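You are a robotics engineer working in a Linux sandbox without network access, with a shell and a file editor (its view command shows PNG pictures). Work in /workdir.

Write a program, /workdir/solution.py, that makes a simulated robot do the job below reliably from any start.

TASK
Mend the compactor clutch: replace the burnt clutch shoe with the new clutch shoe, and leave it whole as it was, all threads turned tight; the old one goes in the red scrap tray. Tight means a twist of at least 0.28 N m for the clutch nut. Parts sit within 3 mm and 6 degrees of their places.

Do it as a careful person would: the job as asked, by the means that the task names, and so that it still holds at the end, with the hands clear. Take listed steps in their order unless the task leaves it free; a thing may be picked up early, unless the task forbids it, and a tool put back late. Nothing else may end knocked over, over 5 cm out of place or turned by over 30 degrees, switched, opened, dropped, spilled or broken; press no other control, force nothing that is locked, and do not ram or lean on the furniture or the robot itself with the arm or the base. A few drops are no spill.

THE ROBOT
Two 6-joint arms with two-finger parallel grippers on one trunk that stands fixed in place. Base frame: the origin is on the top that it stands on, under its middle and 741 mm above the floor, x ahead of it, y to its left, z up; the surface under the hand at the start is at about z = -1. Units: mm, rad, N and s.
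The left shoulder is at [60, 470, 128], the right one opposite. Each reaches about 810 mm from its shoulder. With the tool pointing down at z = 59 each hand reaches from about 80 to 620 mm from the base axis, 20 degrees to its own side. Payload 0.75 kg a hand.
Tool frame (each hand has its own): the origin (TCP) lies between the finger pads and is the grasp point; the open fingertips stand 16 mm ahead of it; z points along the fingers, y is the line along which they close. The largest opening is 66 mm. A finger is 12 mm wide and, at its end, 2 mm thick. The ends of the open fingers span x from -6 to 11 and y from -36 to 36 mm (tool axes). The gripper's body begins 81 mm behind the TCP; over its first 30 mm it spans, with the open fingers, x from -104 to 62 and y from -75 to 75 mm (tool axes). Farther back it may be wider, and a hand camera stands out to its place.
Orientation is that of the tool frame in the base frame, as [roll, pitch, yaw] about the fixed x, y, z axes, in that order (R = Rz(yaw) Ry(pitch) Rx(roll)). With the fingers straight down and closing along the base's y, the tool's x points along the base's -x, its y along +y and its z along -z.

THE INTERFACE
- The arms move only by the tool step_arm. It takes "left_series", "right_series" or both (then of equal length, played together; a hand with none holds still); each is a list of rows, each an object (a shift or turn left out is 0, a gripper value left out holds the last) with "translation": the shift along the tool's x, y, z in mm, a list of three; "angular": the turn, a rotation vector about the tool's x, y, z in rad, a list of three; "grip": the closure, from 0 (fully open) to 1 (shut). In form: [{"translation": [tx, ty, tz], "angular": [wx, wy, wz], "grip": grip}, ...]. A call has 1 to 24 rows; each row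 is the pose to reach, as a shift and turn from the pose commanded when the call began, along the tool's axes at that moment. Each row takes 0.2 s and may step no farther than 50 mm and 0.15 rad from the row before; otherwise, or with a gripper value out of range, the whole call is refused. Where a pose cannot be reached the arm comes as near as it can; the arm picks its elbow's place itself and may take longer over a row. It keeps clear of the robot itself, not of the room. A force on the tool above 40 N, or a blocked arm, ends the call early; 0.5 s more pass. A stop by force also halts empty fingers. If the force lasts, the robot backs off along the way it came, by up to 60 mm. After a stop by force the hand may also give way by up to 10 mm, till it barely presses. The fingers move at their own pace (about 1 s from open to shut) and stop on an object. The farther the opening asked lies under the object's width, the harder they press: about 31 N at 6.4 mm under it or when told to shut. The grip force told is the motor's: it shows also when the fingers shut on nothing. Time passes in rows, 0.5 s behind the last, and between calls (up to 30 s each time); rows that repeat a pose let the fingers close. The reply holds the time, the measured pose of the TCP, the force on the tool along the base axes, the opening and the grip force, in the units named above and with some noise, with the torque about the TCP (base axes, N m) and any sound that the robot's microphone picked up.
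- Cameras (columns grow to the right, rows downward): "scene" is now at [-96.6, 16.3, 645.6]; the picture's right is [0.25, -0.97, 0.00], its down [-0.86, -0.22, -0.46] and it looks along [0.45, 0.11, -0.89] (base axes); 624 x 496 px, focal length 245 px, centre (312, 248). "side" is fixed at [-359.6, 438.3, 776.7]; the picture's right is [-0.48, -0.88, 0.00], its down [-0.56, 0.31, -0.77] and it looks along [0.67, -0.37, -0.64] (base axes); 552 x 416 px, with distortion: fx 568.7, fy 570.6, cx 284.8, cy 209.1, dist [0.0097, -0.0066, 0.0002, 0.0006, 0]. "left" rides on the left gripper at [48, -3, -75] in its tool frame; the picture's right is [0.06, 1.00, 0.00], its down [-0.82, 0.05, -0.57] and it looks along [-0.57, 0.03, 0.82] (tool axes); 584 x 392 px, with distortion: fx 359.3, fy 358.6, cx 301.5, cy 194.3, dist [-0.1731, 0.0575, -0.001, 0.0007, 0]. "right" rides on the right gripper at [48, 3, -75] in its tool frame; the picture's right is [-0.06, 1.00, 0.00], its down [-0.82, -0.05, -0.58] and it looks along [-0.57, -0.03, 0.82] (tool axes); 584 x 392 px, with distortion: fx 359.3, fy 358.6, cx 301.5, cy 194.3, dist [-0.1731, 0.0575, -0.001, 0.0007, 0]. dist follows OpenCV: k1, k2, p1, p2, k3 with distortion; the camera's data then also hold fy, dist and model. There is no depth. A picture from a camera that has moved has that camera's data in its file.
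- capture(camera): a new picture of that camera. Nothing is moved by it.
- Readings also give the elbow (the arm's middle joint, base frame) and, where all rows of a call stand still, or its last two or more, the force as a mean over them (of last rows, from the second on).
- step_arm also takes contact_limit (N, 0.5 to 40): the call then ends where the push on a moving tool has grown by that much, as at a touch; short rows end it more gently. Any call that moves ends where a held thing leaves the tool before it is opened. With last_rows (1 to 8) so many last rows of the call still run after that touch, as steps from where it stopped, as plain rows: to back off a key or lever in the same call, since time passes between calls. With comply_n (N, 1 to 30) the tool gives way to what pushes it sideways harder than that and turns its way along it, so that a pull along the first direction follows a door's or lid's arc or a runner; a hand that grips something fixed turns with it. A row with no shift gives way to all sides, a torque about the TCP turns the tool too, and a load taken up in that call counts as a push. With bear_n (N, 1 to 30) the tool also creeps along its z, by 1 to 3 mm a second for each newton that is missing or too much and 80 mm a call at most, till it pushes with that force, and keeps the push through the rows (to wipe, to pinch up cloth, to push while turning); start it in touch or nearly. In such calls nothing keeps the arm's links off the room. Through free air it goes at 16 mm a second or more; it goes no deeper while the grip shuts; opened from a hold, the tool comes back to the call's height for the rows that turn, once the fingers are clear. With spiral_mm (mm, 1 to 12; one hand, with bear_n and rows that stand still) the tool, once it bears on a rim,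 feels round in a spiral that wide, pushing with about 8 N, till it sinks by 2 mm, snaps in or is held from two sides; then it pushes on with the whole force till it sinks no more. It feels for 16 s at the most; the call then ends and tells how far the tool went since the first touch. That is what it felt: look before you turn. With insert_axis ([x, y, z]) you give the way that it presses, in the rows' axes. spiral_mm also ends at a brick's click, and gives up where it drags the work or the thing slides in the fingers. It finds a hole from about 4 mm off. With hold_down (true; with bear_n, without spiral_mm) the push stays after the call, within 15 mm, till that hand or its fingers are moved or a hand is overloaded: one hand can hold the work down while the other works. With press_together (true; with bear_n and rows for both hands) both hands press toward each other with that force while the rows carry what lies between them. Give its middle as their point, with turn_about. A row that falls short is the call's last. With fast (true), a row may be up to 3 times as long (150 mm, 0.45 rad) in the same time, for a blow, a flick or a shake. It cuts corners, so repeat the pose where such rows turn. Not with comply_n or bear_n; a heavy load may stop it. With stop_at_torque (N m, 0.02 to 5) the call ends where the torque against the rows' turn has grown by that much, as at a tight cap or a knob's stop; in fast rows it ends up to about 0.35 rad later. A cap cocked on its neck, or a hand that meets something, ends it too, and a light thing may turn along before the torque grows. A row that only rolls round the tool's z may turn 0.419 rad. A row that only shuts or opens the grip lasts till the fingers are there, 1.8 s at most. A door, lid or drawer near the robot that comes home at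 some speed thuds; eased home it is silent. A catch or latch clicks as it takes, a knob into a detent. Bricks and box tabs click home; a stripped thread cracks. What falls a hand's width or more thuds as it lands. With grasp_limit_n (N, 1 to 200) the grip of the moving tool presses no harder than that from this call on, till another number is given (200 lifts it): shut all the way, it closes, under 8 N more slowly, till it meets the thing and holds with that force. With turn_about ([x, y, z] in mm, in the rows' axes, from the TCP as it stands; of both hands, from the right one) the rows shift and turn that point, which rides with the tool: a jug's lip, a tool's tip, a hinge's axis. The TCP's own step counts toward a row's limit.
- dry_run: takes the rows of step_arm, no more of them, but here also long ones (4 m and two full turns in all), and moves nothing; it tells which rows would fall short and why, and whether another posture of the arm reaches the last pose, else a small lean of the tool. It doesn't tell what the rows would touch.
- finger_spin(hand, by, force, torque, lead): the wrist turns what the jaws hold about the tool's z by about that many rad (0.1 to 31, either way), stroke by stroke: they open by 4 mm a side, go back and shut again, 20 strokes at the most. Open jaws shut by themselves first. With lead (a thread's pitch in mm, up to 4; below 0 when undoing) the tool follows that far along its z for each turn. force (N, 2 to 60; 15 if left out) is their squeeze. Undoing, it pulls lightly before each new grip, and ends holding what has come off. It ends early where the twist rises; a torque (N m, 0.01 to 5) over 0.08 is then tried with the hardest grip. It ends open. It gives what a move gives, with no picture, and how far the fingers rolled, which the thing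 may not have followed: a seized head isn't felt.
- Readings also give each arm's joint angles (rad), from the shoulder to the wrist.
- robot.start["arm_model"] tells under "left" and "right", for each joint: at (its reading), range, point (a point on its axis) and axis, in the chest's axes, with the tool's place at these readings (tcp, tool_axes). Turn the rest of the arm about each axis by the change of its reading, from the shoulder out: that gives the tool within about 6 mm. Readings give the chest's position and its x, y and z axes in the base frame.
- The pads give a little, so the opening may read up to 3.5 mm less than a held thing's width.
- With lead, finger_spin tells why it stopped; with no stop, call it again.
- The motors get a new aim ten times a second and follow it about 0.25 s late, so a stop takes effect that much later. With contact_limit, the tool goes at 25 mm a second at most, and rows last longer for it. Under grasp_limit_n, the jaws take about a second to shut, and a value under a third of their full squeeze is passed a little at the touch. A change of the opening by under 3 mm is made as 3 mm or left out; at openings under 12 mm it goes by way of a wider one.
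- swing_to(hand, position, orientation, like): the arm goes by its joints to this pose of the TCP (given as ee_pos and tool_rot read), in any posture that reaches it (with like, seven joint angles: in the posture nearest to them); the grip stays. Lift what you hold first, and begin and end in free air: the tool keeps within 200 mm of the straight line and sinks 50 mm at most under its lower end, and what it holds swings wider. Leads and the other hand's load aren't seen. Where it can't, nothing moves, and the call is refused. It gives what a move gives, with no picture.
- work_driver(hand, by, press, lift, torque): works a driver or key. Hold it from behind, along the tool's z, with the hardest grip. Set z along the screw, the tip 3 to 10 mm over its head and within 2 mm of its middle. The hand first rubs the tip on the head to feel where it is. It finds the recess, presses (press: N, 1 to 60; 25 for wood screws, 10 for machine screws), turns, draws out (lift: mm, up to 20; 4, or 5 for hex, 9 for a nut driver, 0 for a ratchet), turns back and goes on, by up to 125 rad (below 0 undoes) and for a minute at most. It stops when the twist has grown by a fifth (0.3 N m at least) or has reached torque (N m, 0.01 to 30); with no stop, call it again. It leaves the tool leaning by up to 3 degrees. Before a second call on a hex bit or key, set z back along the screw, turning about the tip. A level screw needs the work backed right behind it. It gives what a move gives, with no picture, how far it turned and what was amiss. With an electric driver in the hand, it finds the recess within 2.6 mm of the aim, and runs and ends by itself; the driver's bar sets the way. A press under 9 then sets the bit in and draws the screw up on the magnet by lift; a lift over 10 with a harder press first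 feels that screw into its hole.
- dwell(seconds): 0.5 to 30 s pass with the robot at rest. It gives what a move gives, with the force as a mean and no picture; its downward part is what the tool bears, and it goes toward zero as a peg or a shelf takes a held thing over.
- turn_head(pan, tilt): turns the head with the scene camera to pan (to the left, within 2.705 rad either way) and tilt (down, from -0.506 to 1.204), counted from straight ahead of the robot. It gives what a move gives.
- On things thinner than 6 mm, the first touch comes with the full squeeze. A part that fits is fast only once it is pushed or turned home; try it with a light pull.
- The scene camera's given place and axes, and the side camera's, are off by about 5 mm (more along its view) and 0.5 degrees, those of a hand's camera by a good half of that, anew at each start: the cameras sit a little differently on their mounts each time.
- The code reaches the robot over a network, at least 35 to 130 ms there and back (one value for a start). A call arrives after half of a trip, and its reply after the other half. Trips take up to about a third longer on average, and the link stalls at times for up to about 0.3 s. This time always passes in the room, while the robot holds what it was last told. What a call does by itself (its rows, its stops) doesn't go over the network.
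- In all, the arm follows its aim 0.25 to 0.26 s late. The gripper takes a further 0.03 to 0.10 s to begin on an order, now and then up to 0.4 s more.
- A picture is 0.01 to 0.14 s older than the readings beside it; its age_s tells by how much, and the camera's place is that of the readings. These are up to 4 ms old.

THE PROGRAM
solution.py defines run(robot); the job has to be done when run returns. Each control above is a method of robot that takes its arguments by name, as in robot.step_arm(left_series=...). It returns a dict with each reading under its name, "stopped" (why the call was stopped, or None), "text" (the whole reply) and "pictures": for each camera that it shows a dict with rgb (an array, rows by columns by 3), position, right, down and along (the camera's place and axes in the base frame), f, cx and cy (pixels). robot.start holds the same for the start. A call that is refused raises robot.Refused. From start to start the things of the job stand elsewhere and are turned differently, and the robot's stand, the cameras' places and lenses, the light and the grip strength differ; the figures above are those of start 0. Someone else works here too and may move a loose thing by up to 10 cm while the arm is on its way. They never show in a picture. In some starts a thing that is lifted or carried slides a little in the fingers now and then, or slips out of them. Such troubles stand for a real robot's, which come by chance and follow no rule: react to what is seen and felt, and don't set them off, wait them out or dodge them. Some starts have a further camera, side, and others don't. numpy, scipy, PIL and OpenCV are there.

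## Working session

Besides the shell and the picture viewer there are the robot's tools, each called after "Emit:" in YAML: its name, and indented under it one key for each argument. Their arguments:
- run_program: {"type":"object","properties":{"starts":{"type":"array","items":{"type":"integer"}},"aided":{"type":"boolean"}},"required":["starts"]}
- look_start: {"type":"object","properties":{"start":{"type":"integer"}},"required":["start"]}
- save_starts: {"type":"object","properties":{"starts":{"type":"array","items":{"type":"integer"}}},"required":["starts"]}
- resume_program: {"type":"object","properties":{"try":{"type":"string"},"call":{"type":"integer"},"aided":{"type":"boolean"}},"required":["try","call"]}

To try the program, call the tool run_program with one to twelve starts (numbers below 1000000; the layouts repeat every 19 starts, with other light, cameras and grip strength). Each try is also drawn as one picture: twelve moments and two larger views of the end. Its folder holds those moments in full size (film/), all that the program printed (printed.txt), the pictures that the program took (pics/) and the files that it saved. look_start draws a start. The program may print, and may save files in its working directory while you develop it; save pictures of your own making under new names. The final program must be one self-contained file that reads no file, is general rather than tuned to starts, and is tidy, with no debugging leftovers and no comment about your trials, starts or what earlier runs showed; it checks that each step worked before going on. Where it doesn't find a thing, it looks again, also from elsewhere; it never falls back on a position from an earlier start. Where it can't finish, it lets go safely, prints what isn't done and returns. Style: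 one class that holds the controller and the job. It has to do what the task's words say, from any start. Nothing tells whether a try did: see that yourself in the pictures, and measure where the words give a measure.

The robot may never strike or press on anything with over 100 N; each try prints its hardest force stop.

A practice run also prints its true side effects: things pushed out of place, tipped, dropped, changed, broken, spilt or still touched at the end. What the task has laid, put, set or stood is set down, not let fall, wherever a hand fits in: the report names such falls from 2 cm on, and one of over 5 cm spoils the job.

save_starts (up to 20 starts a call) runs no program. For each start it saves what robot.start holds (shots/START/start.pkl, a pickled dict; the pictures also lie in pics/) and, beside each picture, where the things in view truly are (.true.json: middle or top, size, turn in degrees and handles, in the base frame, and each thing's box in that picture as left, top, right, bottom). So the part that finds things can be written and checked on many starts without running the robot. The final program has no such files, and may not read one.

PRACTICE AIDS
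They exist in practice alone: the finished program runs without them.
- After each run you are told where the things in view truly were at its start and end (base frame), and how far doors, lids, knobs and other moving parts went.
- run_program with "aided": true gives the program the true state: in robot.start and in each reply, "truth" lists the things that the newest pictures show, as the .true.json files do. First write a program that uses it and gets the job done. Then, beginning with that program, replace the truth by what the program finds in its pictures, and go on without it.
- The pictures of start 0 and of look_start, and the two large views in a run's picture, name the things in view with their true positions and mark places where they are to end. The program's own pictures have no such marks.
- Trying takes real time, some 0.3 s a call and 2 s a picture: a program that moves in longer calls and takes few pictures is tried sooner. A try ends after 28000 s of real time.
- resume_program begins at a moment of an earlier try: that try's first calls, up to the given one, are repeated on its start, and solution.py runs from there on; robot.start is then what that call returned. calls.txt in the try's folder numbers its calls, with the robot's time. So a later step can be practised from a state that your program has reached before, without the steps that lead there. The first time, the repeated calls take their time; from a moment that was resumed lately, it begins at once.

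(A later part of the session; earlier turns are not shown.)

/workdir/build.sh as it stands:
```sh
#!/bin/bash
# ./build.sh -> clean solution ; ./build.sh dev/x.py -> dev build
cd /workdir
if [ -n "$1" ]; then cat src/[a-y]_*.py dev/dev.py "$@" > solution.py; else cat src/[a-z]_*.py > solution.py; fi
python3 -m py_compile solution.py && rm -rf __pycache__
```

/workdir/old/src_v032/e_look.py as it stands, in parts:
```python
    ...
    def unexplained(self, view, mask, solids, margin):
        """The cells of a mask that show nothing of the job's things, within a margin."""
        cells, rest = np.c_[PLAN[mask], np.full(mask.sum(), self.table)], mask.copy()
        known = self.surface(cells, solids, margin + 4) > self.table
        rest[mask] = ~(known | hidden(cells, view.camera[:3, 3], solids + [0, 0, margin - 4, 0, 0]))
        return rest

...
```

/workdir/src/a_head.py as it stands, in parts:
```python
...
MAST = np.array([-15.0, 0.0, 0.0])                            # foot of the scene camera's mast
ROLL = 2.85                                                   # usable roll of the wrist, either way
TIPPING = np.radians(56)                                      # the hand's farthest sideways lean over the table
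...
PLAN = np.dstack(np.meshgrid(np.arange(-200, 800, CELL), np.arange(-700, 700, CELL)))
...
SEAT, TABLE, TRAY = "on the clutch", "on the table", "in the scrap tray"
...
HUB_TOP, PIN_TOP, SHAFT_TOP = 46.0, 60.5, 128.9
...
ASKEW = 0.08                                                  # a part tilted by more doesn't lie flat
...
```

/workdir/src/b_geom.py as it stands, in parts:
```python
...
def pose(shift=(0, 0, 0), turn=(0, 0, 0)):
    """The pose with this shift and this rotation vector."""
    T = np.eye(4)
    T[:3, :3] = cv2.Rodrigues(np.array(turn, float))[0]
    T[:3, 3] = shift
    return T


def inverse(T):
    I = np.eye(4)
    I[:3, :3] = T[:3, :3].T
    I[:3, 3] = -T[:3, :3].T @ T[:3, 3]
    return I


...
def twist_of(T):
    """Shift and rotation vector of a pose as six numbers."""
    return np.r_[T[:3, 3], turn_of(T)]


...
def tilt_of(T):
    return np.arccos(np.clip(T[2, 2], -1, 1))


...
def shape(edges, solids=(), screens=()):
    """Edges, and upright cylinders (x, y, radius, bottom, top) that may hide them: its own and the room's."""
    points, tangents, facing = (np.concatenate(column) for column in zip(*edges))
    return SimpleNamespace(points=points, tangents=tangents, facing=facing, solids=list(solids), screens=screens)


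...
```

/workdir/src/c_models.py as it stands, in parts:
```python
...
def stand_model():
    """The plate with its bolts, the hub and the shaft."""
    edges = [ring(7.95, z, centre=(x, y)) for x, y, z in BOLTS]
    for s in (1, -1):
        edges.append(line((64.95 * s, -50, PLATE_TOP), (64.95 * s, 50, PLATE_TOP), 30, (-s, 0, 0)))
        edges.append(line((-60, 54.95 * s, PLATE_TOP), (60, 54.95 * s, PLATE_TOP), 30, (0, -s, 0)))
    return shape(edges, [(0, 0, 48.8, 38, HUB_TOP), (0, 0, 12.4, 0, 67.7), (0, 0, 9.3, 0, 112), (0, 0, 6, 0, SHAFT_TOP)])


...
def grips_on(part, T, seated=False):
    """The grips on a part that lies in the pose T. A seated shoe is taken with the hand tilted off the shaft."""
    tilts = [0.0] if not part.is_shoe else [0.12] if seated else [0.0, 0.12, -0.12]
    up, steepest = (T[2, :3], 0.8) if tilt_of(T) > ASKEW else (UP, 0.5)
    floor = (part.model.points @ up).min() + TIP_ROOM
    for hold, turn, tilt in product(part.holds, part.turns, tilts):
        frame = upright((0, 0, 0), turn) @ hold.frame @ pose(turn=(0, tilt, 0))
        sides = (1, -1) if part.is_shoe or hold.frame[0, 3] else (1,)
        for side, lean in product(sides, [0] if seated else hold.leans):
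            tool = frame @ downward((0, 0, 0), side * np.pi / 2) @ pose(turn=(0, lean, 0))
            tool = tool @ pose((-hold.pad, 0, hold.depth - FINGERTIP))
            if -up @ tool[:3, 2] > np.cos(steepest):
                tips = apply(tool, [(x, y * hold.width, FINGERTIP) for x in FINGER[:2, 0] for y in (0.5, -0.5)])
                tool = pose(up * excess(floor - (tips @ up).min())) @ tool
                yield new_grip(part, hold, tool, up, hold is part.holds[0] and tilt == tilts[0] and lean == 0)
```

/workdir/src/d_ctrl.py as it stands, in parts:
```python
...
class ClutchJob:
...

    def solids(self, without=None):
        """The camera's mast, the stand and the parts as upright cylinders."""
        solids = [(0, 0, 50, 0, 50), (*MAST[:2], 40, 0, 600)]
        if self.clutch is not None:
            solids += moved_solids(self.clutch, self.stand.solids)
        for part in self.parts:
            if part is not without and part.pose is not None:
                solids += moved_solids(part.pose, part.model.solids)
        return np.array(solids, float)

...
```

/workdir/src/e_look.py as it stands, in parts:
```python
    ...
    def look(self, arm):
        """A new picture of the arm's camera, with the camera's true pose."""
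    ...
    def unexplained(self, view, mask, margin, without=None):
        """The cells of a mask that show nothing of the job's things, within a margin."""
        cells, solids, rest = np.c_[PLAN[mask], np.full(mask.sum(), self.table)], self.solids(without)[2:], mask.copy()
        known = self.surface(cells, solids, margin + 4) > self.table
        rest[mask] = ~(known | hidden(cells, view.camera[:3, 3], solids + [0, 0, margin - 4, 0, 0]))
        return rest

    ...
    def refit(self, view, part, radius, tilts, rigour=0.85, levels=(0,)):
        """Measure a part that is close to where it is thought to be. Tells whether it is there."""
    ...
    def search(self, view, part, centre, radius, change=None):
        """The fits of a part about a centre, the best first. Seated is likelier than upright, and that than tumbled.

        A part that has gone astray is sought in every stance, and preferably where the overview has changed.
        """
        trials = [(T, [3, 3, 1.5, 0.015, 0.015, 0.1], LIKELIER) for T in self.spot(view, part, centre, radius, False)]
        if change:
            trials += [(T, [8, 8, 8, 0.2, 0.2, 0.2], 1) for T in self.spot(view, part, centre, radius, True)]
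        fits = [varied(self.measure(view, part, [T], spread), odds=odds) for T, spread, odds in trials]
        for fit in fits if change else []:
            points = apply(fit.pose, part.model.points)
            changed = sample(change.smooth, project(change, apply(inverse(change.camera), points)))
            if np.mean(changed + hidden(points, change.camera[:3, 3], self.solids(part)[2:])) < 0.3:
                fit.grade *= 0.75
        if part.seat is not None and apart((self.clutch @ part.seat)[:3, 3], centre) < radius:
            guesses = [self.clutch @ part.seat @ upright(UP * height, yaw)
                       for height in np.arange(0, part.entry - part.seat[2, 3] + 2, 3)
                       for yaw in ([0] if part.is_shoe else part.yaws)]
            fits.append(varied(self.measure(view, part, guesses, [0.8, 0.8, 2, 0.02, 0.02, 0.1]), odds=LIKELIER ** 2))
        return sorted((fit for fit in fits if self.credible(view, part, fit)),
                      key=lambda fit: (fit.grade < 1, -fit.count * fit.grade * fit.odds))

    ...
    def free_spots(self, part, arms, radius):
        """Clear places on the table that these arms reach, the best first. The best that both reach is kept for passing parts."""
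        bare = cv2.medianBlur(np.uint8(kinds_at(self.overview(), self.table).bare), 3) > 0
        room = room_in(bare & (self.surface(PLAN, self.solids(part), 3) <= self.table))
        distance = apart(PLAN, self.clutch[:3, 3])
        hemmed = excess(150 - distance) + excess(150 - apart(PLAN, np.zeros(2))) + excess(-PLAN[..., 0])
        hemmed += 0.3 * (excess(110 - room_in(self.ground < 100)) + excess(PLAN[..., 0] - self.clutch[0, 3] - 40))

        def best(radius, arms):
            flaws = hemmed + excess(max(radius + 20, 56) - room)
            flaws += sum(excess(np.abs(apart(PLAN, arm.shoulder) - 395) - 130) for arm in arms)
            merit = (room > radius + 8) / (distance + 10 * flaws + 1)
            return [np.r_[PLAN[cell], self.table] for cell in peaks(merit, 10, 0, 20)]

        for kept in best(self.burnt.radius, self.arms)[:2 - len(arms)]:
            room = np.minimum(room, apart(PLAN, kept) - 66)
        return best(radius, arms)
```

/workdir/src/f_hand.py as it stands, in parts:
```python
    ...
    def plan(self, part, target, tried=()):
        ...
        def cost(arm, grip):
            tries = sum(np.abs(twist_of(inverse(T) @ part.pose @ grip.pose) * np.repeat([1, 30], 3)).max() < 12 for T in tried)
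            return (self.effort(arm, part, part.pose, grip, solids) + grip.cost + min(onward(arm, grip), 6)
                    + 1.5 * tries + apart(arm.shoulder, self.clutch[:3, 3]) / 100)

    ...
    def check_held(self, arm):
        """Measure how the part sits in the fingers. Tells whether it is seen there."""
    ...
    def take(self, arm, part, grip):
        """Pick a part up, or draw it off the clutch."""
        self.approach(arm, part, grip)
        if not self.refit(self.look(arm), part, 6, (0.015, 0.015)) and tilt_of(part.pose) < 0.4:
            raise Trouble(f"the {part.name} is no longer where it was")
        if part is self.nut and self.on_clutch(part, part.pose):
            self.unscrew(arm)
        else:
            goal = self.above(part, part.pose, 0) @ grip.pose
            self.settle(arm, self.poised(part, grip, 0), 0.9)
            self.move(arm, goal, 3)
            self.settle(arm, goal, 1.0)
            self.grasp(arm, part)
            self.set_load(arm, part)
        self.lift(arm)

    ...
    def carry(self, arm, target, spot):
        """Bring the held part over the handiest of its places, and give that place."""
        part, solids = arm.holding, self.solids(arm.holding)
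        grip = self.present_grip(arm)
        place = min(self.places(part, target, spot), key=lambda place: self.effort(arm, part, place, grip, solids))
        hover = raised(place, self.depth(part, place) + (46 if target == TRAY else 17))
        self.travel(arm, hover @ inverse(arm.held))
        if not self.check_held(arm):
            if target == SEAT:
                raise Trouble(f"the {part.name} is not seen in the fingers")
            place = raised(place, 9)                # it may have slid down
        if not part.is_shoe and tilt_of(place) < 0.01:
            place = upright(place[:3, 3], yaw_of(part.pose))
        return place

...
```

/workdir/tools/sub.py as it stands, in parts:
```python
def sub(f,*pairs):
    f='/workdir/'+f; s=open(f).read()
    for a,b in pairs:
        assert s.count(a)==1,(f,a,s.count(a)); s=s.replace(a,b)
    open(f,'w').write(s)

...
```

```bash
cd /workdir && cat dev/dev.py dev/full.py dev/flip.py dev/juggle.py; cat tools/fl.py tools/jg.sh tools/sum.sh
```

```text
import pickle, os, time, traceback, sys
np.set_printoptions(precision=2, suppress=True, linewidth=200)
STD = ('time', 'left_', 'right_', 'left joints', 'right joints', 'chest', 'head')
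TRUE = dict(nut='clutch nut', washer='cup washer', sheave='belt sheave', drum='clutch drum', cover='shoe cover')
TRUE.update({'new shoe': 'clutch shoe', 'burnt shoe': 'burnt clutch shoe'})
def fmt(x):
    if isinstance(x, SimpleNamespace): return getattr(x, 'name', 0) or (f'grip(w{x.hold.width} back{-x.pose[:3,2].round(2)} rest{np.degrees(tilt_of(x.rest)):.0f} c{x.cost:.1f})' if hasattr(x, 'hold') else 'ns')
    if isinstance(x, np.ndarray) and x.shape == (4, 4): return f'<{x[:3,3].round(1)} y{np.degrees(yaw_of(x)):.0f} t{np.degrees(tilt_of(x)):.1f}>'
    if isinstance(x, (tuple, list)): return '(' + ' '.join(fmt(y) for y in x) + ')'
    if isinstance(x, float): return f'{x:.2f}'
    return str(x)
class Dev(ClutchJob):
    def __init__(self, robot):
        self.ncall = 0; self.nshow = 0; self.truth = {}; self.level = 0
        self.logf = open('log.txt', 'w'); os.makedirs('v', exist_ok=True); os.makedirs('p', exist_ok=True)
        outer = self
        class Spy:
            Refused = robot.Refused; start = robot.start
            def __getattr__(s, name):
                def f(**k):
                    r = getattr(robot, name)(**k); outer.ncall += 1; outer.spy(name, k, r); return r
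                return f
        for o in robot.start.get('truth') or []: self.truth[o['name']] = o
        self.setup(Spy())
    def setup(self, robot): ClutchJob.__init__(self, robot)
    def log(self, *a): print(f'[{self.ncall}]' + ' ' * self.level, *a, file=self.logf, flush=True)
    def spy(self, name, k, r):
        for o in r.get('truth') or []:
            if o['name'] != 'clutch shoe' or not any(s.pose is not None and apart(np.array(o['centre']), s.pose[:3, 3]) < 25 for s in self.sound): self.truth[o['name']] = o
        ex = [l for l in r['text'].split('\n') if not l.startswith(STD) and l != 'taken']
        if ex: self.log('!!', name, *ex)
        if name == 'capture': self.lastpic = r['pictures'][k['camera']]
        elif getattr(self, 'arm', None):
            F = np.array(r[self.arm.name + '_contact_force'])
            if np.linalg.norm(F) > 18: self.log('!! force', F)
    def state(self, arm=None):
        arm = arm or self.arm
        if not arm: return ''
        T = self.tool(arm); rel = T[:3, 3] - (self.clutch[:3, 3] if self.clutch is not None else 0)
        s = f"| {arm.name[0]} {rel.round(1)} t{180-np.degrees(tilt_of(T)):.1f} F{arm.force} Tz{arm.twist} gap{arm.gap}/{self.reading[arm.name + '_gripper_force']}"
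        if arm.holding: s += f' part{(arm.holding.pose[:3,3]-self.clutch[:3,3]).round(1)}'
        return s
    def best_fit(self, view, model, guesses, *a, **k):
        fit = super().best_fit(view, model, guesses, *a, **k)
        fr = sys._getframe(1); name = getattr(fr.f_locals.get('part'), 'name', fr.f_code.co_name).replace(' ', '_')
        self.nshow += 1
        if 'search' in [sys._getframe(n).f_code.co_name for n in (2, 3)]: return fit
        return self.show(view, model, fit, name)
    def search(self, view, part, *a):
        fits = super().search(view, part, *a)
        if fits: self.nshow += 1; self.show(view, part.model, fits[0], part.name.replace(' ', '_') + (':any' if a[2:] and a[2] else ':up'))
        else: self.log('see none')
        return fits
    def show(self, view, model, fit, name):
        P, uv, n = outline(view, model, fit.seen); k = in_sight(view, uv)
        im = np.ascontiguousarray(self.lastpic['rgb'][..., ::-1]).astype(np.uint8)
        im = cv2.resize(im, None, fx=1.5, fy=1.5, interpolation=cv2.INTER_CUBIC)
        for u in uv[k]: cv2.circle(im, tuple(np.round(((u + .5) * 1.5 - .5) * 16).astype(int)), 12, (0, 255, 0), -1, cv2.LINE_AA, 4)
        im = np.ascontiguousarray(im[::-1, ::-1])
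        cv2.putText(im, f'{self.ncall} {name} {fit.support:.2f}', (5, 28), 0, 1, (255, 255, 255), 2)
        cv2.imwrite(f'v/{self.ncall:04d}_{self.nshow:03d}_{name}.jpg', im, [cv2.IMWRITE_JPEG_QUALITY, 80])
        T = view.camera @ fit.seen
        self.log('see', name, 'sup %.2f n %d' % (fit.support, fit.count), (T[:3, 3] - self.clutch[:3, 3]).round(1), 'y%.1f t%.1f' % (np.degrees(yaw_of(T)), np.degrees(tilt_of(T))))
        return fit
    def true(self, name):
        o = self.truth.get(TRUE.get(name))
        if not o: return ''
        if not hasattr(self, 'O'): self.O = np.array(self.truth['clutch drum']['centre']) - [0, 0, 79]
        return f"TRUE {np.r_[o['centre'][:2], o['foot_top_z'][0]] - self.O} y{o['yaw']} t{o['tilt']}"
    def dump(self, view):
        d = {k: v for k, v in vars(view).items() if k not in ('smooth', 'clear', 'field')}
        d['png'] = cv2.imencode('.jpg', np.asarray(self.lastpic['rgb'], np.uint8)[..., ::-1], [cv2.IMWRITE_JPEG_QUALITY, 97, cv2.IMWRITE_JPEG_SAMPLING_FACTOR, cv2.IMWRITE_JPEG_SAMPLING_FACTOR_444])[1]
        d.update(clutch=self.clutch, tray=self.tray, poses=[p.pose for p in self.parts], seats=[p.seat for p in self.parts], truth=dict(self.truth))
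        if self.arm and hasattr(view, 'q'): d.update(mount=self.arm.mount, gap=self.arm.gap)
        pickle.dump(d, open(f'p/{self.ncall:04d}.pkl', 'wb')); return view
    def look(self, arm): return self.dump(super().look(arm))
    def overview(self): return self.dump(super().overview())
    def fit_arms(self):
        super().fit_arms(); self.log('cal', fmt(self.clutch), np.degrees(self.arm.offset), self.arm.mount[:3, 3])
    def check_held(self, arm):
        b = arm.held; r = super().check_held(arm); d = inverse(b) @ arm.held
        self.log('held', arm.held[:3, 3], 't%.1f' % (180-np.degrees(tilt_of(arm.held))), 'change', arm.held[:3, 3] - b[:3, 3], np.degrees(turn_of(d)), r); return r
    def follow(self, arm, poses, free=True):
        q0 = arm.q; lag = arm.lag.copy(); a0 = backward(arm, arm.aim, arm.q)
        super().follow(arm, poses, free)
        pickle.dump(dict(call=self.ncall, arm=arm.name, q0=q0, q=arm.q, a0=a0, aim=backward(arm, arm.aim, arm.q), goal=self.joints_for(arm, poses[-1], arm.q), lag=lag, n=len(poses), free=free,
                         F=arm.force, w=arm.holding.weight if arm.holding else 0, err=twist_of(self.tool(arm))[:3] - poses[-1][:3, 3], by=sys._getframe(1).f_code.co_name), open('p/trace.bin', 'ab'))
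    def mark(self, name):
        d = {k: v for k, v in self.__dict__.items() if k not in ('robot', 'logf', 'lastpic')}
        d['reading'] = {k: v for k, v in self.reading.items() if k != 'pictures'}
        pickle.dump(d, open(f'p/state_{self.ncall}.pkl', 'wb')); self.log('MARK', name, 't=%.0f' % self.reading['time'])
    def bring(self, part, target):
        self.mark(part.name + ' ' + target); return super().bring(part, target)
def trace(name, before=False):
    f = getattr(Dev, name)
    def g(self, *a, **k):
        head = f"{name} {' '.join(fmt(x) for x in a if not any(x is y for y in self.arms))}"
        if before: self.log('>', head)
        self.level += 1; n = self.ncall
        try: r = f(self, *a, **k)
        except Trouble as e:
            self.level -= 1
            if not hasattr(e, 'told'): e.told = 1; self.log('TROUBLE in', name, e, self.state())
            raise
        self.level -= 1
        if name == 'settle': head = 'settle x%d miss %.2f' % (self.ncall - n, self.miss(*a[:2]))
        if name == 'slide': head = 'slide to %s' % fmt(a[2:])
        if not before: self.log(head, '->', fmt(r), self.state())
        return r
    setattr(Dev, name, g)
for n in 'survey find take put insert unscrew start_thread run_down pull_tight calibrate find_burnt_shoe'.split(): trace(n, True)
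for n in 'plan where slide grasp let_go settle turn_nut find_tray spot_new_shoe strays travel'.split(): trace(n)
class Resumed(Dev):
    def __init__(self, robot, path):
        self.path = path; Dev.__init__(self, robot)
    def setup(self, robot):
        self.__dict__.update(pickle.load(open(self.path, 'rb'))); self.robot = robot
def run(robot):
    t=time.time(); j=Dev(robot); j.run(); j.log('END real %.0f cpu %.0f'%(time.time()-t,time.process_time()))
class Flipper(Dev):
    """Upsets parts on purpose and has them righted."""
    def upset(self, part, tilt):
        holds = part.holds
        part.holds = [varied(holds[0], aim=-UP, tipping=1.25)] + holds[1:]
        try:
            part.pose = self.find(part); solids = self.solids(part)
            G = [g for g in grips_on(part, part.pose) if g.hold is part.holds[0]]
            if part.is_shoe:
                G = [g for g in G if g.plain]
                for g in G: g.rest = resting(part, pose(turn=(0, self.rng.choice([-1.25, 1.25]), 0)))
            else: G = [g for g in G if tilt_of(g.rest) > 1.6]
            arm, g = min(product(self.arms, G), key=lambda o: self.effort(o[0], part, part.pose, o[1], solids) + o[1].cost)
            spot = self.choose_spot(part, [arm], g); self.take(arm, part, g)
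            place = min(self.places(part, TABLE, spot), key=lambda p: self.effort(arm, part, raised(p, 25), g, solids))
            T = raised(place, 12) @ inverse(arm.held)
            T = raised(T, excess(self.table + 6 - apply(T, hand_points(OPEN))[:, 2].min()))
            self.travel(arm, T); self.set_load(arm, None); self.set_fingers(arm, OPEN)
            self.move(arm, self.tool(arm) @ pose((0, 0, -45)))
        except Trouble as e: self.log('TROUBLE upset', e)
        part.holds = holds
    def find(self, part):
        n = self.ncall; T = super().find(part)
        self.log('FOUND', part.name, 'calls', self.ncall - n, (middle_of(part, T) - self.clutch[:3, 3]).round(), 't%.0f' % np.degrees(tilt_of(T)))
        return T
    def steps(self):
        self.rng = np.random.default_rng(int(time.time() * 1000) % 2 ** 31)
        for name, f in super().steps():
            yield name, f
            part = self.fresh if name == 'find the clutch' else ([p for p in self.stack if name == 'take off the ' + p.name] + [None])[0]
            for k in range(ROUNDS if part else 0):
                yield 'u', lambda part=part: (self.log('UPSET', part.name), self.upset(part, 0), self.bring(part, TABLE))
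ROUNDS = 2
def run(robot):
    t=time.time(); j=Flipper(robot); j.run(); j.log('END real %.0f cpu %.0f'%(time.time()-t,time.process_time()))
class Clumsy(Dev):
    """Drops parts on purpose during carries (test of the recovery)."""
    def setup(self, robot):
        super().setup(robot)
        self.rng = np.random.default_rng(int(time.time() * 1000) % 2 ** 31); self.budget = 0; self.true('drum')
    def bring(self, part, target):
        self.budget = 0 if part is self.nut and self.threaded and target == SEAT else DROPS
        return super().bring(part, target)
    def find(self, part):
        n = self.ncall
        try: part.pose = super().find(part); return part.pose
        finally:
            if getattr(self, 'dropped', 0) or self.ncall - n > 6 or tilt_of(part.pose) > 0.08:
                self.truth.pop(TRUE[part.name], 0); k = self.ncall - n; self.overview(); o = self.truth.get(TRUE[part.name])
                m = middle_of(part, part.pose) - self.clutch[:3, 3]
                self.log('FOUND', part.name, 'calls', k, m.round(), 't%.0f' % np.degrees(tilt_of(part.pose)), *(['true t%d' % o['tilt'], 'err %.1f' % np.linalg.norm(m + self.O - o['centre'])] if o else []))
            self.dropped = 0
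    def glide(self, arm, poses):
        names = [sys._getframe(k).f_code.co_name for k in (1, 2, 3)]
        if arm.holding and self.budget and 'carry' in names and tilt_of(arm.grip.rest) < 0.1 and (names[0] == 'travel' or self.rng.random() < 0.35):
            self.budget -= 1; self.dropped = 1
            k = self.rng.integers(1, len(poses) + 1)
            T = poses[k - 1] @ pose(turn=np.r_[self.rng.normal(0, SKEW, 2), 0])
            try: super().glide(arm, poses[:k - 1] + [T])
            except Trouble: pass
            part = arm.holding
            if part:
                self.log('DROP', part.name, self.state()); self.set_load(arm, None)
                self.set_fingers(arm, min(OPEN, arm.grip.hold.width + 8)); self.set_fingers(arm, 0)
            raise Trouble('dropped on purpose')
        super().glide(arm, poses)
DROPS, SKEW = 1, 0.1
def run(robot):
    t=time.time(); j=Clumsy(robot); j.run(); j.log('END real %.0f cpu %.0f'%(time.time()-t,time.process_time()))
import sys,glob,re
for d in sorted(glob.glob('/workdir/runs/'+sys.argv[1])):
    out='== '+d[14:]
    for l in open(d+'/log.txt'):
        c=l[1:l.index(']')] if l[0]=='[' else ''
        if 'UPSET' in l: out+='\n'+c+' '+l.split('UPSET ')[1].strip()+':'
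        elif 'DROP' in l: out+='\n'+c+' '+l.split('DROP ')[1].split('|')[0]+':'
        elif 'FOUND' in l: n=int(re.search(r'calls (\d+)',l)[1]); out+=' '+re.search(r' (t\d+)',l)[1]+(f'({n}c@{c})' if n>30 else '')
        elif ' plan ' in l and '->' in l: out+=' >'+re.search(r'rest(\d+)',l)[1]
        elif 'TROUBLE' in l and 'purpose' not in l: out+=f' [{c} '+' '.join(l.split('TROUBLE ')[1].split('|')[0].split()[1:7])+']'
        elif '!! force' in l and not out.endswith('F'): out+=f' {c}F'
    print(out)
#!/bin/bash
# jg.sh pattern [n]: juggle digest; quick, exact finds of flat parts are left out
for d in /workdir/runs/$1; do echo "== $(basename $d) $(grep END $d/log.txt) drops $(grep -c DROP $d/log.txt)"; grep -E "TROUBLE|!!|FOUND" $d/log.txt | grep -vE "torque grew|on purpose|thud|left the tool|calls (1[0-9]|[0-9]) .* t[0-3] true t(0|1|180) err [0-4]\." | sed -e 's/  */ /g' -e 's/|.*//' -e 's/TROUBLE in //' | awk '{k=$2 $3; if(k!=p||$2!="!!")print; p=k}' | cut -c1-100 | head -${2:-16}; done
#!/bin/bash
# summary of runs NNN
for d in /workdir/runs/$1_*; do echo "== $(basename $d): $(grep -c MARK $d/log.txt) marks, last: $(grep MARK $d/log.txt | tail -1) $(grep END $d/log.txt)"; grep -E "TROUBLE|!!" $d/log.txt | grep -v "torque grew" | cut -c1-${2:-150} | head -${3:-12}; done
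```

```bash
cd /workdir && cat tools/sub.py && python3 - <<'E'
exec(open('tools/sub.py').read())
sub('src/c_models.py',("""    for hold, turn, tilt in product(part.holds, part.turns, tilts):
""","""    ways = [(part.holds[0], tilt) for tilt in tilts] + [(hold, 0.0) for hold in part.holds[1:]]
    for (hold, tilt), turn in product(ways, part.turns):
"""),("hold is part.holds[0] and tilt == tilts[0] and lean == 0","hold is part.holds[0] and tilt == tilts[0] and lean == 0"))
sub('src/f_hand.py',("if not self.refit(self.look(arm), part, 6, (0.015, 0.015)) and tilt_of(part.pose) < 0.4:","if tilt_of(part.pose) < 1 and not self.refit(self.look(arm), part, 6, (0.015, 0.015)) and tilt_of(part.pose) < 0.4:"),
("""        if not self.check_held(arm):
            if target == SEAT:""","""        if tilt_of(place) > ASKEW or not self.check_held(arm):
            if target == SEAT:"""))
E
./build.sh dev/flip.py
```

```text
def sub(f,*pairs):
    f='/workdir/'+f; s=open(f).read()
    for a,b in pairs:
        assert s.count(a)==1,(f,a,s.count(a)); s=s.replace(a,b)
    open(f,'w').write(s)

def cut(f,a,b,new,ind='    '):
    s=open(f).read(); i=s.index(ind+'def '+a+'('); k=s.index(ind+'def '+b+'('); open(f,'w').write(s[:i]+new+s[k:])
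```

```bash
cd /workdir && python3 - <<'E'
exec(open('tools/sub.py').read())
sub('src/f_hand.py',("        if tilt_of(part.pose) < 1 and not self.refit(self.look(arm), part, 6, (0.015, 0.015)) and tilt_of(part.pose) < 0.4:",
"""        on_edge = abs(part.pose[2, 2]) < 0.5        # then it shows too little from between the fingers
        if not on_edge and not self.refit(self.look(arm), part, 6, (0.015, 0.015)) and tilt_of(part.pose) < 0.4:"""))
E
./build.sh dev/flip.py
```

```text
(no output)
```

Emit:
run_program:
  starts: [3,6,9,12]
  aided: true

```text
start 3: the program ran to its end; ended at 2937 s after 1476 calls; force stops 0; side effects: none; picture: runs/036_start3/film.png
truly, at the start (base frame, mm): clutch shoe middle [236.0, -73.0, 9.0], turned 154.0 degrees; clutch drum middle [336.0, -111.0, 78.0], turned -93.0 degrees; belt sheave middle [336.0, -111.0, 96.0], turned -93.0 degrees; cup washer middle [336.0, -111.0, 112.0], turned -93.0 degrees; clutch nut middle [336.0, -111.0, 123.0], turned 32.0 degrees; red scrap tray top [432.0, 184.0, 3.0], turned -89.0 degrees; scrap tray middle [432.0, 184.0, 17.0], turned -89.0 degrees; spanner middle [429.0, -342.0, 18.0], turned -93.0 degrees; leaflet middle [623.0, -250.0, 132.0], turned -96.0 degrees
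truly, at the end (base frame, mm): clutch shoe middle [297.0, -109.0, 55.0], turned 177.0 degrees; shoe cover middle [336.0, -112.0, 74.0], turned 67.0 degrees; clutch drum middle [336.0, -111.0, 78.0], turned 138.0 degrees; belt sheave middle [336.0, -111.0, 96.0], turned 118.0 degrees; cup washer middle [336.0, -111.0, 112.0], turned 6.0 degrees; clutch nut middle [336.0, -111.0, 121.0], turned -180.0 degrees; burnt clutch shoe middle [446.0, 180.0, 13.0], turned -90.0 degrees; red scrap tray top [432.0, 184.0, 3.0], turned -89.0 degrees; spanner middle [429.0, -342.0, 18.0], turned -93.0 degrees; scrap tray middle [432.0, 184.0, 17.0], turned -89.0 degrees; leaflet middle [623.0, -250.0, 132.0], turned -96.0 degrees

start 6: the program ran to its end; ended at 2099 s after 1020 calls; force stops 0; side effects: none; picture: runs/036_start6/film.png
truly, at the start (base frame, mm): clutch shoe middle [210.0, -254.0, 1.0], turned -20.0 degrees; clutch drum middle [266.0, -21.0, 70.0], turned -78.0 degrees; belt sheave middle [266.0, -21.0, 88.0], turned -78.0 degrees; cup washer middle [266.0, -21.0, 104.0], turned -78.0 degrees; clutch nut middle [266.0, -21.0, 116.0], turned -133.0 degrees; red scrap tray top [279.0, 290.0, -5.0], turned -74.0 degrees; spanner middle [417.0, -218.0, 10.0], turned -77.0 degrees; leaflet middle [560.0, -9.0, 123.0], turned -73.0 degrees; scrap tray middle [279.0, 290.0, 8.0], turned -74.0 degrees
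truly, at the end (base frame, mm): 
Stopped, as the cover is not on the table: the cover slipped from the fingers. Not done: u; u; put the burnt shoe in the scrap tray; fit the new shoe; fit the cover; fit the drum; fit the sheave; fit the washer; screw the nut on and tighten it.

start 9: the program ran to its end; ended at 2933 s after 1460 calls; force stops 0; side effects: none; picture: runs/036_start9/film.png
truly, at the start (base frame, mm): clutch shoe middle [256.0, -199.0, 0.0], turned 50.0 degrees; clutch drum middle [242.0, -60.0, 69.0], turned -89.0 degrees; belt sheave middle [242.0, -60.0, 87.0], turned -89.0 degrees; cup washer middle [242.0, -60.0, 103.0], turned -89.0 degrees; clutch nut middle [242.0, -60.0, 114.0], turned -22.0 degrees; red scrap tray top [316.0, 241.0, -6.0], turned -85.0 degrees; spanner middle [351.0, -283.0, 9.0], turned -89.0 degrees; scrap tray middle [316.0, 241.0, 8.0], turned -85.0 degrees; leaflet middle [557.0, -75.0, 123.0], turned -86.0 degrees
truly, at the end (base frame, mm): clutch shoe middle [203.0, -61.0, 46.0], turned -179.0 degrees; clutch drum middle [242.0, -60.0, 69.0], turned 139.0 degrees; belt sheave middle [241.0, -60.0, 87.0], turned -168.0 degrees; cup washer middle [242.0, -60.0, 103.0], turned 43.0 degrees; clutch nut middle [242.0, -60.0, 112.0], turned -47.0 degrees; burnt clutch shoe middle [314.0, 243.0, 4.0], turned -84.0 degrees; red scrap tray top [316.0, 241.0, -6.0], turned -85.0 degrees; spanner middle [354.0, -283.0, 9.0], turned -92.0 degrees; scrap tray middle [316.0, 241.0, 8.0], turned -85.0 degrees

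start 12: the program ran to its end; ended at 2440 s after 1277 calls; force stops 0; side effects: none; picture: runs/036_start12/film.png
truly, at the start (base frame, mm): clutch shoe middle [134.0, -227.0, 4.0], turned 48.0 degrees; clutch drum middle [267.0, -47.0, 73.0], turned -105.0 degrees; belt sheave middle [267.0, -47.0, 91.0], turned -105.0 degrees; cup washer middle [267.0, -47.0, 107.0], turned -105.0 degrees; clutch nut middle [267.0, -47.0, 116.0], turned -105.0 degrees; red scrap tray top [420.0, 222.0, -2.0], turned -101.0 degrees; leaflet middle [488.0, -207.0, 127.0], turned -100.0 degrees; spanner middle [311.0, -292.0, 13.0], turned -104.0 degrees; scrap tray middle [420.0, 222.0, 11.0], turned -101.0 degrees
truly, at the end (base frame, mm): clutch shoe middle [229.0, -37.0, 50.0], turned 165.0 degrees; clutch drum middle [267.0, -47.0, 73.0], turned 84.0 degrees; belt sheave middle [267.0, -47.0, 91.0], turned -41.0 degrees; cup washer middle [266.0, -48.0, 107.0], turned -23.0 degrees; clutch nut middle [267.0, -47.0, 116.0], turned -109.0 degrees; burnt clutch shoe middle [422.0, 220.0, 8.0], turned -100.0 degrees; red scrap tray top [420.0, 222.0, -2.0], turned -101.0 degrees; spanner middle [311.0, -292.0, 13.0], turned -104.0 degrees; leaflet middle [488.0, -207.0, 127.0], turned -100.0 degrees; scrap tray middle [420.0, 222.0, 11.0], turned -101.0 degrees
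```

```bash
cd /workdir && python3 tools/fl.py '036_*'; cat tools/L.sh
```

```text
== 036_start12
31 new shoe: t0 t0
72 new shoe: t1 t89 >34 t1 t1 >0 t0
243 nut: t0 t0
275 nut: t0 t0 t1 >0 t0
340 washer: t1 t1
372 washer: t0 382F [382 settle something is in the way] [382 something is in the way of] t1 t0 >0 t0
422 sheave: t1 t0
453 sheave: t1 t0 t0 >0 t0
542 drum: t0 t89 >7 t0
605 drum: t0 t90 >7 t0 t1 >0 t0
706 cover: t0 t180 >76 t0
780 cover: t0 t180 >76 t0 t0 >0 t1 t0 >0 t0 >0 t1 >0 t0 t0 >0 t0 t0 >0 t0 t0 >0 t0 t0 >0 t1 t0 >0 t1 >0
== 036_start3
26 new shoe: t0 t90 >34 [86 put the right arm cannot reach] t90 >34 [110 travel the new shoe slipped from] t1
126 new shoe: t0 t90 >34 [174 travel the new shoe slipped from] t90 >34 t179 >124 [242 put the right arm cannot reach] t179 >124 [265 travel the new shoe slipped from] t90 >34 t0 t0 >0 t0
398 nut: t0 t0
427 nut: t0 t1 t0 >0 t0
496 washer: t0 t90 >34 t0
558 washer: t0 t0 t0 >0 [608 travel the sheave slipped from the] t0
619 sheave: t0 [635 travel the sheave slipped from the] [635 the sheave slipped from the fingers] t0
646 sheave: t1 t0 t0 >0 t0
716 drum: t0 t90 >7 t0
778 drum: t0 t90 >7 t0 t0 >0 871F t0
878 cover: t0 t179 >76 [926 travel the cover slipped from the] t179 >76 t0
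989 cover: t0 t180 >76 [1038 travel the cover slipped from the] t180 >76 t0 t1 >0 t1 >0 t1 t0 >0 t0 t0 >0 t0 t0 >0 t0 t0 >0 t0 t0 >0 t0 t1 >0 t0 >0
== 036_start6
31 new shoe: t1 t90 >34 t0
97 new shoe: t0 t91 >34 t90 >34 t0 t1 >0 t0
284 nut: t0 t2
314 nut: t0 t0 t0 >0 t0
376 washer: t0 t90 >34 t0
441 washer: t0 t0 t0 >0 t1
503 sheave: t0 t0
534 sheave: t1 t9 >0 t1 t0 >0 t0
640 drum: t0 t1
668 drum: t1 t0 t0 >0 t0
732 cover: t0 t180 >76 [774 travel the cover slipped from the] t179 >76 [804 slide the cover slipped from the] t179 >76 [828 slide the cover slipped from the] t179 >76 [863 slide the cover slipped from the] t180 >76 [899 slide the cover slipped from the] t180 >76 [924 travel the cover slipped from the] t180 >76 [953 slide the cover slipped from the] t179 >76 [983 slide the cover slipped from the] t179 >76 [1015 slide the cover slipped from the]
== 036_start9
31 new shoe: t0 t90 >34 [84 travel the new shoe slipped from] t90 >34 t0
133 new shoe: t0 [147 travel the new shoe slipped from] [147 the new shoe slipped from the] t180 >123 t180 >124 t90 >34 [251 travel the new shoe slipped from] t90 >34 t1 t1 >0 t0
386 nut: t0 [402 travel the nut slipped from the] [402 the nut slipped from the fingers] t0
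422 nut: t0 t0 t0 >0 t0
491 washer: t1 [506 travel the washer slipped from the] [506 the washer slipped from the fingers] t0
521 washer: t1 t90 >34 t0 t0 >0 t0
622 sheave: t1 [637 travel the sheave slipped from the] [637 the sheave slipped from the fingers] t1
649 sheave: t1 t1 t0 >0 t0
723 drum: t0 t89 >7 [765 travel the drum slipped from the] t0
781 drum: t1 t90 >7 t0 t1 >0 t0
883 cover: t1 t179 >76 [936 slide the cover slipped from the] t179 >76 [964 slide the cover slipped from the] t179 >76 t0
1018 cover: t1 t180 >76 t1 t1 >0 t1 t1 >0 t0 t1 >0 t0 t0 >0 t1 t0 >0 t0 t0 >0 t0 t0 >0 t0 >0
#!/bin/bash
awk -F'[][]' -v a=$2 -v b=$3 '$2>=a && $2<=b' /workdir/runs/$1/log.txt | grep -E "$4" | sed -e 's/  */ /g' -e 's/ (<.*>) -> / -> /' -e 's/ -> None//' | cut -c1-${5:-150}
```

```bash
cd /workdir && tools/L.sh 036_start6 790 830 . 170; cat tools/vv.py; ls runs/036_start6/v | awk -F_ '$1>=760 && $1<=870' | tr '\n' ' '
```

```text
[790] travel <[ 352.9 -468. 47.8] y-175 t142.3> | r [ 86.4 -445.4 54.5] t38.1 F[-2.8 -1.4 -0.2] Tz0.02 gap48.1/0.0
[791] see cover sup 0.81 n 122 [ 53.9 -471.6 15.8] y154.6 t179.8
[793] settle x2 miss 0.93 | r [ 84.8 -443.1 51.6] t38.1 F[ 1.3 0.1 -0.6] Tz0.04 gap48.1/0.1
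[801] settle x7 miss 2.98 | r [ 64.5 -445.2 25.4] t37.7 F[ 4. 0.7 11.9] Tz0.08 gap47.8/0.1
[802] grasp cover | r [ 62.7 -446.1 25.3] t38.0 F[ 0.8 0.9 10.1] Tz0.01 gap38.4/21.2
[804] !! step_arm stopped in row 3 (right hand): the held thing left the tool; the commanded pose is now the measured one
[804] TROUBLE in slide the cover slipped from the fingers | r [ 64.2 -446. 33.7] t37.3 F[ 1.6 1.4 -1.2] Tz0.0 gap0.0/16.3
[806] let_go | r [ 64.2 -446. 33.8] t37.3 F[-0.5 -0.5 0.4] Tz0.0 gap39.1/0.1
[806] > find cover
[808] travel <[ 283.1 -448.5 81.1] y134 t180.0> | r [ 16.4 -424.3 91.7] t0.3 F[2.3 0. 0. ] Tz-0.01 gap39.1/0.1
[810] see none
[811] travel <[ 300. -446.5 300. ] y180 t180.0> | r [ 32.9 -423. 306.9] t0.7 F[-1.2 -0.5 -0.6] Tz-0.05 gap66.0/0.0
[812] strays cover ns -> ([ 322.88 -497.91 -1.49] [ 212.25 -252.93 -1.49] [346.59 -23.76 -1.49] [ 394.01 -288.49 -1.49] [ 216.2 -169.95 -1.49] [ 338.69 -580.89 -1.49] [ 2
[813] travel <[ 322.6 -434.2 81.1] y94 t180.0> | r [ 56.8 -410.2 91. ] t0.1 F[-0.2 -0.3 0.8] Tz0.05 gap66.0/0.1
[814] see cover:any sup 0.76 n 159 [ 56.9 -485.9 15.7] y-102.6 t179.9
[815] travel <[ 264. -496.2 81. ] y171 t180.0> | r [ -3.1 -472.2 92. ] t0.7 F[ 1.4 -0.5 -1.1] Tz-0.02 gap66.0/0.1
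[816] see cover:any sup 0.80 n 169 [ 57. -485.7 16. ] y120.6 t179.3
[816] FOUND cover calls 10 [ 57. -486. 8.] t179
[816] where cover | r [ -3.1 -472.2 92. ] t0.7 F[ 1.4 -0.5 -1.1] Tz-0.02 gap66.0/0.1
[817] plan cover on the table -> (right grip(w37.5 back[-0.31 0.53 -0.79] rest76 c9.7) on the table <[ 236.2 -661.4 35.2] y22 t76.3>) | r [ -3.1 -472.2 92. ] t0.7 F[ 1.4 
[817] > take cover grip(w37.5 back[-0.31 0.53 -0.79] rest76 c9.7)
[819] travel <[ 356.8 -483.7 47.5] y-179 t142.7> | r [ 89.9 -459. 53.4] t37.7 F[-1.7 0.1 0.4] Tz0.02 gap48.1/0.1
[820] see cover sup 0.86 n 124 [ 56.4 -485.2 15.9] y120.6 t179.7
[820] settle x0 miss 0.56 | r [ 89.9 -459. 53.4] t37.7 F[-1.7 0.1 0.4] Tz0.02 gap48.1/0.1
[825] settle x4 miss 1.27 | r [ 66.9 -458.7 24.7] t37.8 F[2.8 1.5 9.3] Tz0.05 gap47.6/0.1
[826] grasp cover | r [ 65.9 -460. 25. ] t38.0 F[ 0.2 0.7 11.6] Tz-0.03 gap38.4/20.9
[828] !! step_arm stopped in row 4 (right hand): the held thing left the tool; the commanded pose is now the measured one
[828] TROUBLE in slide the cover slipped from the fingers | r [ 67.1 -459.7 35. ] t37.5 F[-0.9 -0.6 -0.3] Tz-0.02 gap0.0/11.9
[830] let_go | r [ 67.5 -459.7 34.7] t37.4 F[ 0.9 -0.9 -0.6] Tz0.0 gap39.1/0.0
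[830] > find cover
# vv.py cols scale run:call[:filter] ... -> montage of the logged fit pictures (last of each call)
import sys,glob,cv2,numpy as np
cols,sc=int(sys.argv[1]),float(sys.argv[2]); ims=[]
for a in sys.argv[3:]:
    run,calls=a.split(':')[:2]
    for c in calls.split(','):
        f=sorted(glob.glob(f'/workdir/runs/{run}/v/{int(c):04d}_*'))
        if f: ims.append(cv2.resize(cv2.imread(f[-1]),None,fx=sc,fy=sc,interpolation=cv2.INTER_AREA))
h,w=ims[0].shape[:2]; W=np.zeros((h*((len(ims)+cols-1)//cols),w*cols,3),np.uint8)
for k,i in enumerate(ims): W[h*(k//cols):h*(k//cols)+h,w*(k%cols):w*(k%cols)+w]=i
cv2.imwrite('/workdir/view/a.png',W)
0763_997_cover.jpg 0785_1026_cover:any.jpg 0787_1051_cover:any.jpg 0791_1052_cover.jpg 0814_1081_cover:any.jpg 0816_1107_cover:any.jpg 0820_1108_cover.jpg 0838_1137_cover:any.jpg 0840_1163_cover:any.jpg 0844_1164_cover.jpg 
```

```bash
cd /workdir; awk 'length>120{print FILENAME": "FNR": "length}' src/*.py; df -h /workdir | tail -1; du -sh runs
```

```text
src/c_models.py: 21: 121
src/e_look.py: 364: 130
src/f_hand.py: 66: 127
/dev/vda        252G   11G   71G  14% /
9.4G	runs
```

```bash
cd /workdir && ls runs/036_start12/v | grep -E "cover|drum|sheave|washer" | awk -F_ '$1>=880' | tr '\n' ' '
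```

```text
0989_1116_cover:up.jpg 0993_1117_cover.jpg 1006_1118_cover.jpg 1035_1123_cover:up.jpg 1037_1127_drum:up.jpg 1040_1128_drum.jpg 1048_1129_drum.jpg 1081_1134_drum:up.jpg 1083_1138_sheave:up.jpg 1087_1139_sheave.jpg 1098_1140_sheave.jpg 1112_1141_sheave.jpg 1122_1146_sheave:up.jpg 1124_1150_washer:up.jpg 1128_1151_washer.jpg 1137_1152_washer.jpg 1154_1157_washer:up.jpg 
```

```bash
cd /workdir && python3 tools/vv.py 2 0.7 036_start12:989,1037,1083,1124
```

```text
(no output)
```

View /workdir/view/a.png

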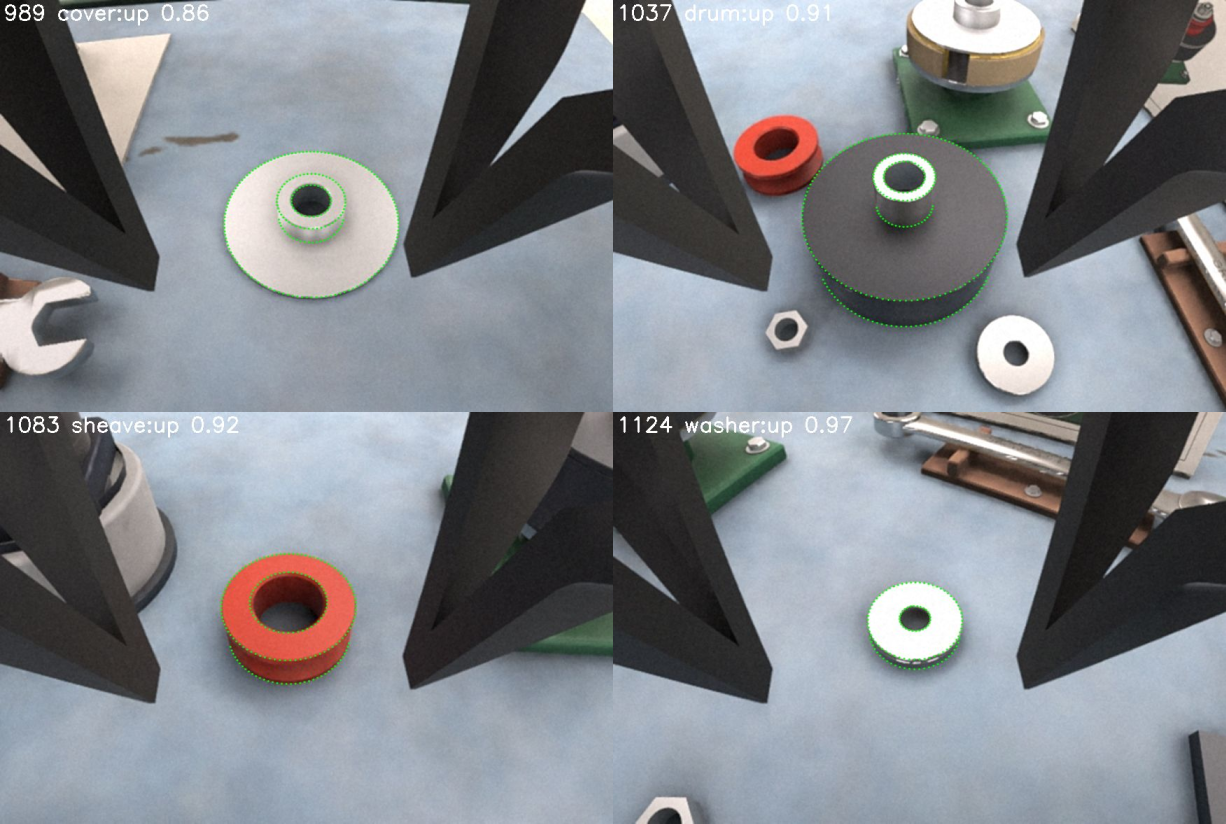

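```bash
cd /workdir && python3 - <<'E'
exec(open('tools/sub.py').read())
sub('src/c_models.py',("""    return shape(edges, [(0, 0, 48.8, 38, HUB_TOP), (0, 0, 12.4, 0, 67.7), (0, 0, 9.3, 0, 112), (0, 0, 6, 0, SHAFT_TOP)])""",
"""    shaft = [(0, 0, 12.4, 0, 67.7), (0, 0, 9.3, 0, 112), (0, 0, 6, 0, SHAFT_TOP)]
    return shape(edges, [(0, 0, 48.8, 38, HUB_TOP)] + shaft)"""))
sub('src/a_head.py',("""ROLL = 2.85  ""","""TRUNK = [(0, 0, 50, 0, 50), (*MAST[:2], 40, 0, 600)]          # cylinders: x, y, radius, bottom, top
ROLL = 2.85  """))
sub('src/d_ctrl.py',('''    def solids(self, without=None):
        """The camera's mast, the stand and the parts as upright cylinders."""
        solids = [(0, 0, 50, 0, 50), (*MAST[:2], 40, 0, 600)]
''','''    def solids(self, without=None, trunk=True):
        """The robot's trunk, the stand and the parts as upright cylinders."""
        solids = list(TRUNK) if trunk else []
'''))
sub('src/e_look.py',("""        cells, solids, rest = np.c_[PLAN[mask], np.full(mask.sum(), self.table)], self.solids(without)[2:], mask.copy()
""","""        cells, rest = np.c_[PLAN[mask], np.full(mask.sum(), self.table)], mask.copy()
        solids = self.solids(without, trunk=False)
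"""),("self.solids(part)[2:]","self.solids(part, trunk=False)"),
('''        """Clear places on the table that these arms reach, the best first. The best that both reach is kept for passing parts."""''',
'''        """Clear places on the table that these arms reach, the best first.

        The best one that both arms reach is kept free for passing parts.
        """'''))
sub('src/f_hand.py',("""            tries = sum(np.abs(twist_of(inverse(T) @ part.pose @ grip.pose) * np.repeat([1, 30], 3)).max() < 12 for T in tried)
""","""            changes = [np.abs(twist_of(inverse(T) @ part.pose @ grip.pose)) for T in tried]
            tries = sum(change[:3].max() < 12 and change[3:].max() < 0.4 for change in changes)
"""))
E
./build.sh dev/full.py; rm -rf runs/03[2-5]_*/pics runs/03[2-5]_*/v
```

```text
(no output)
```

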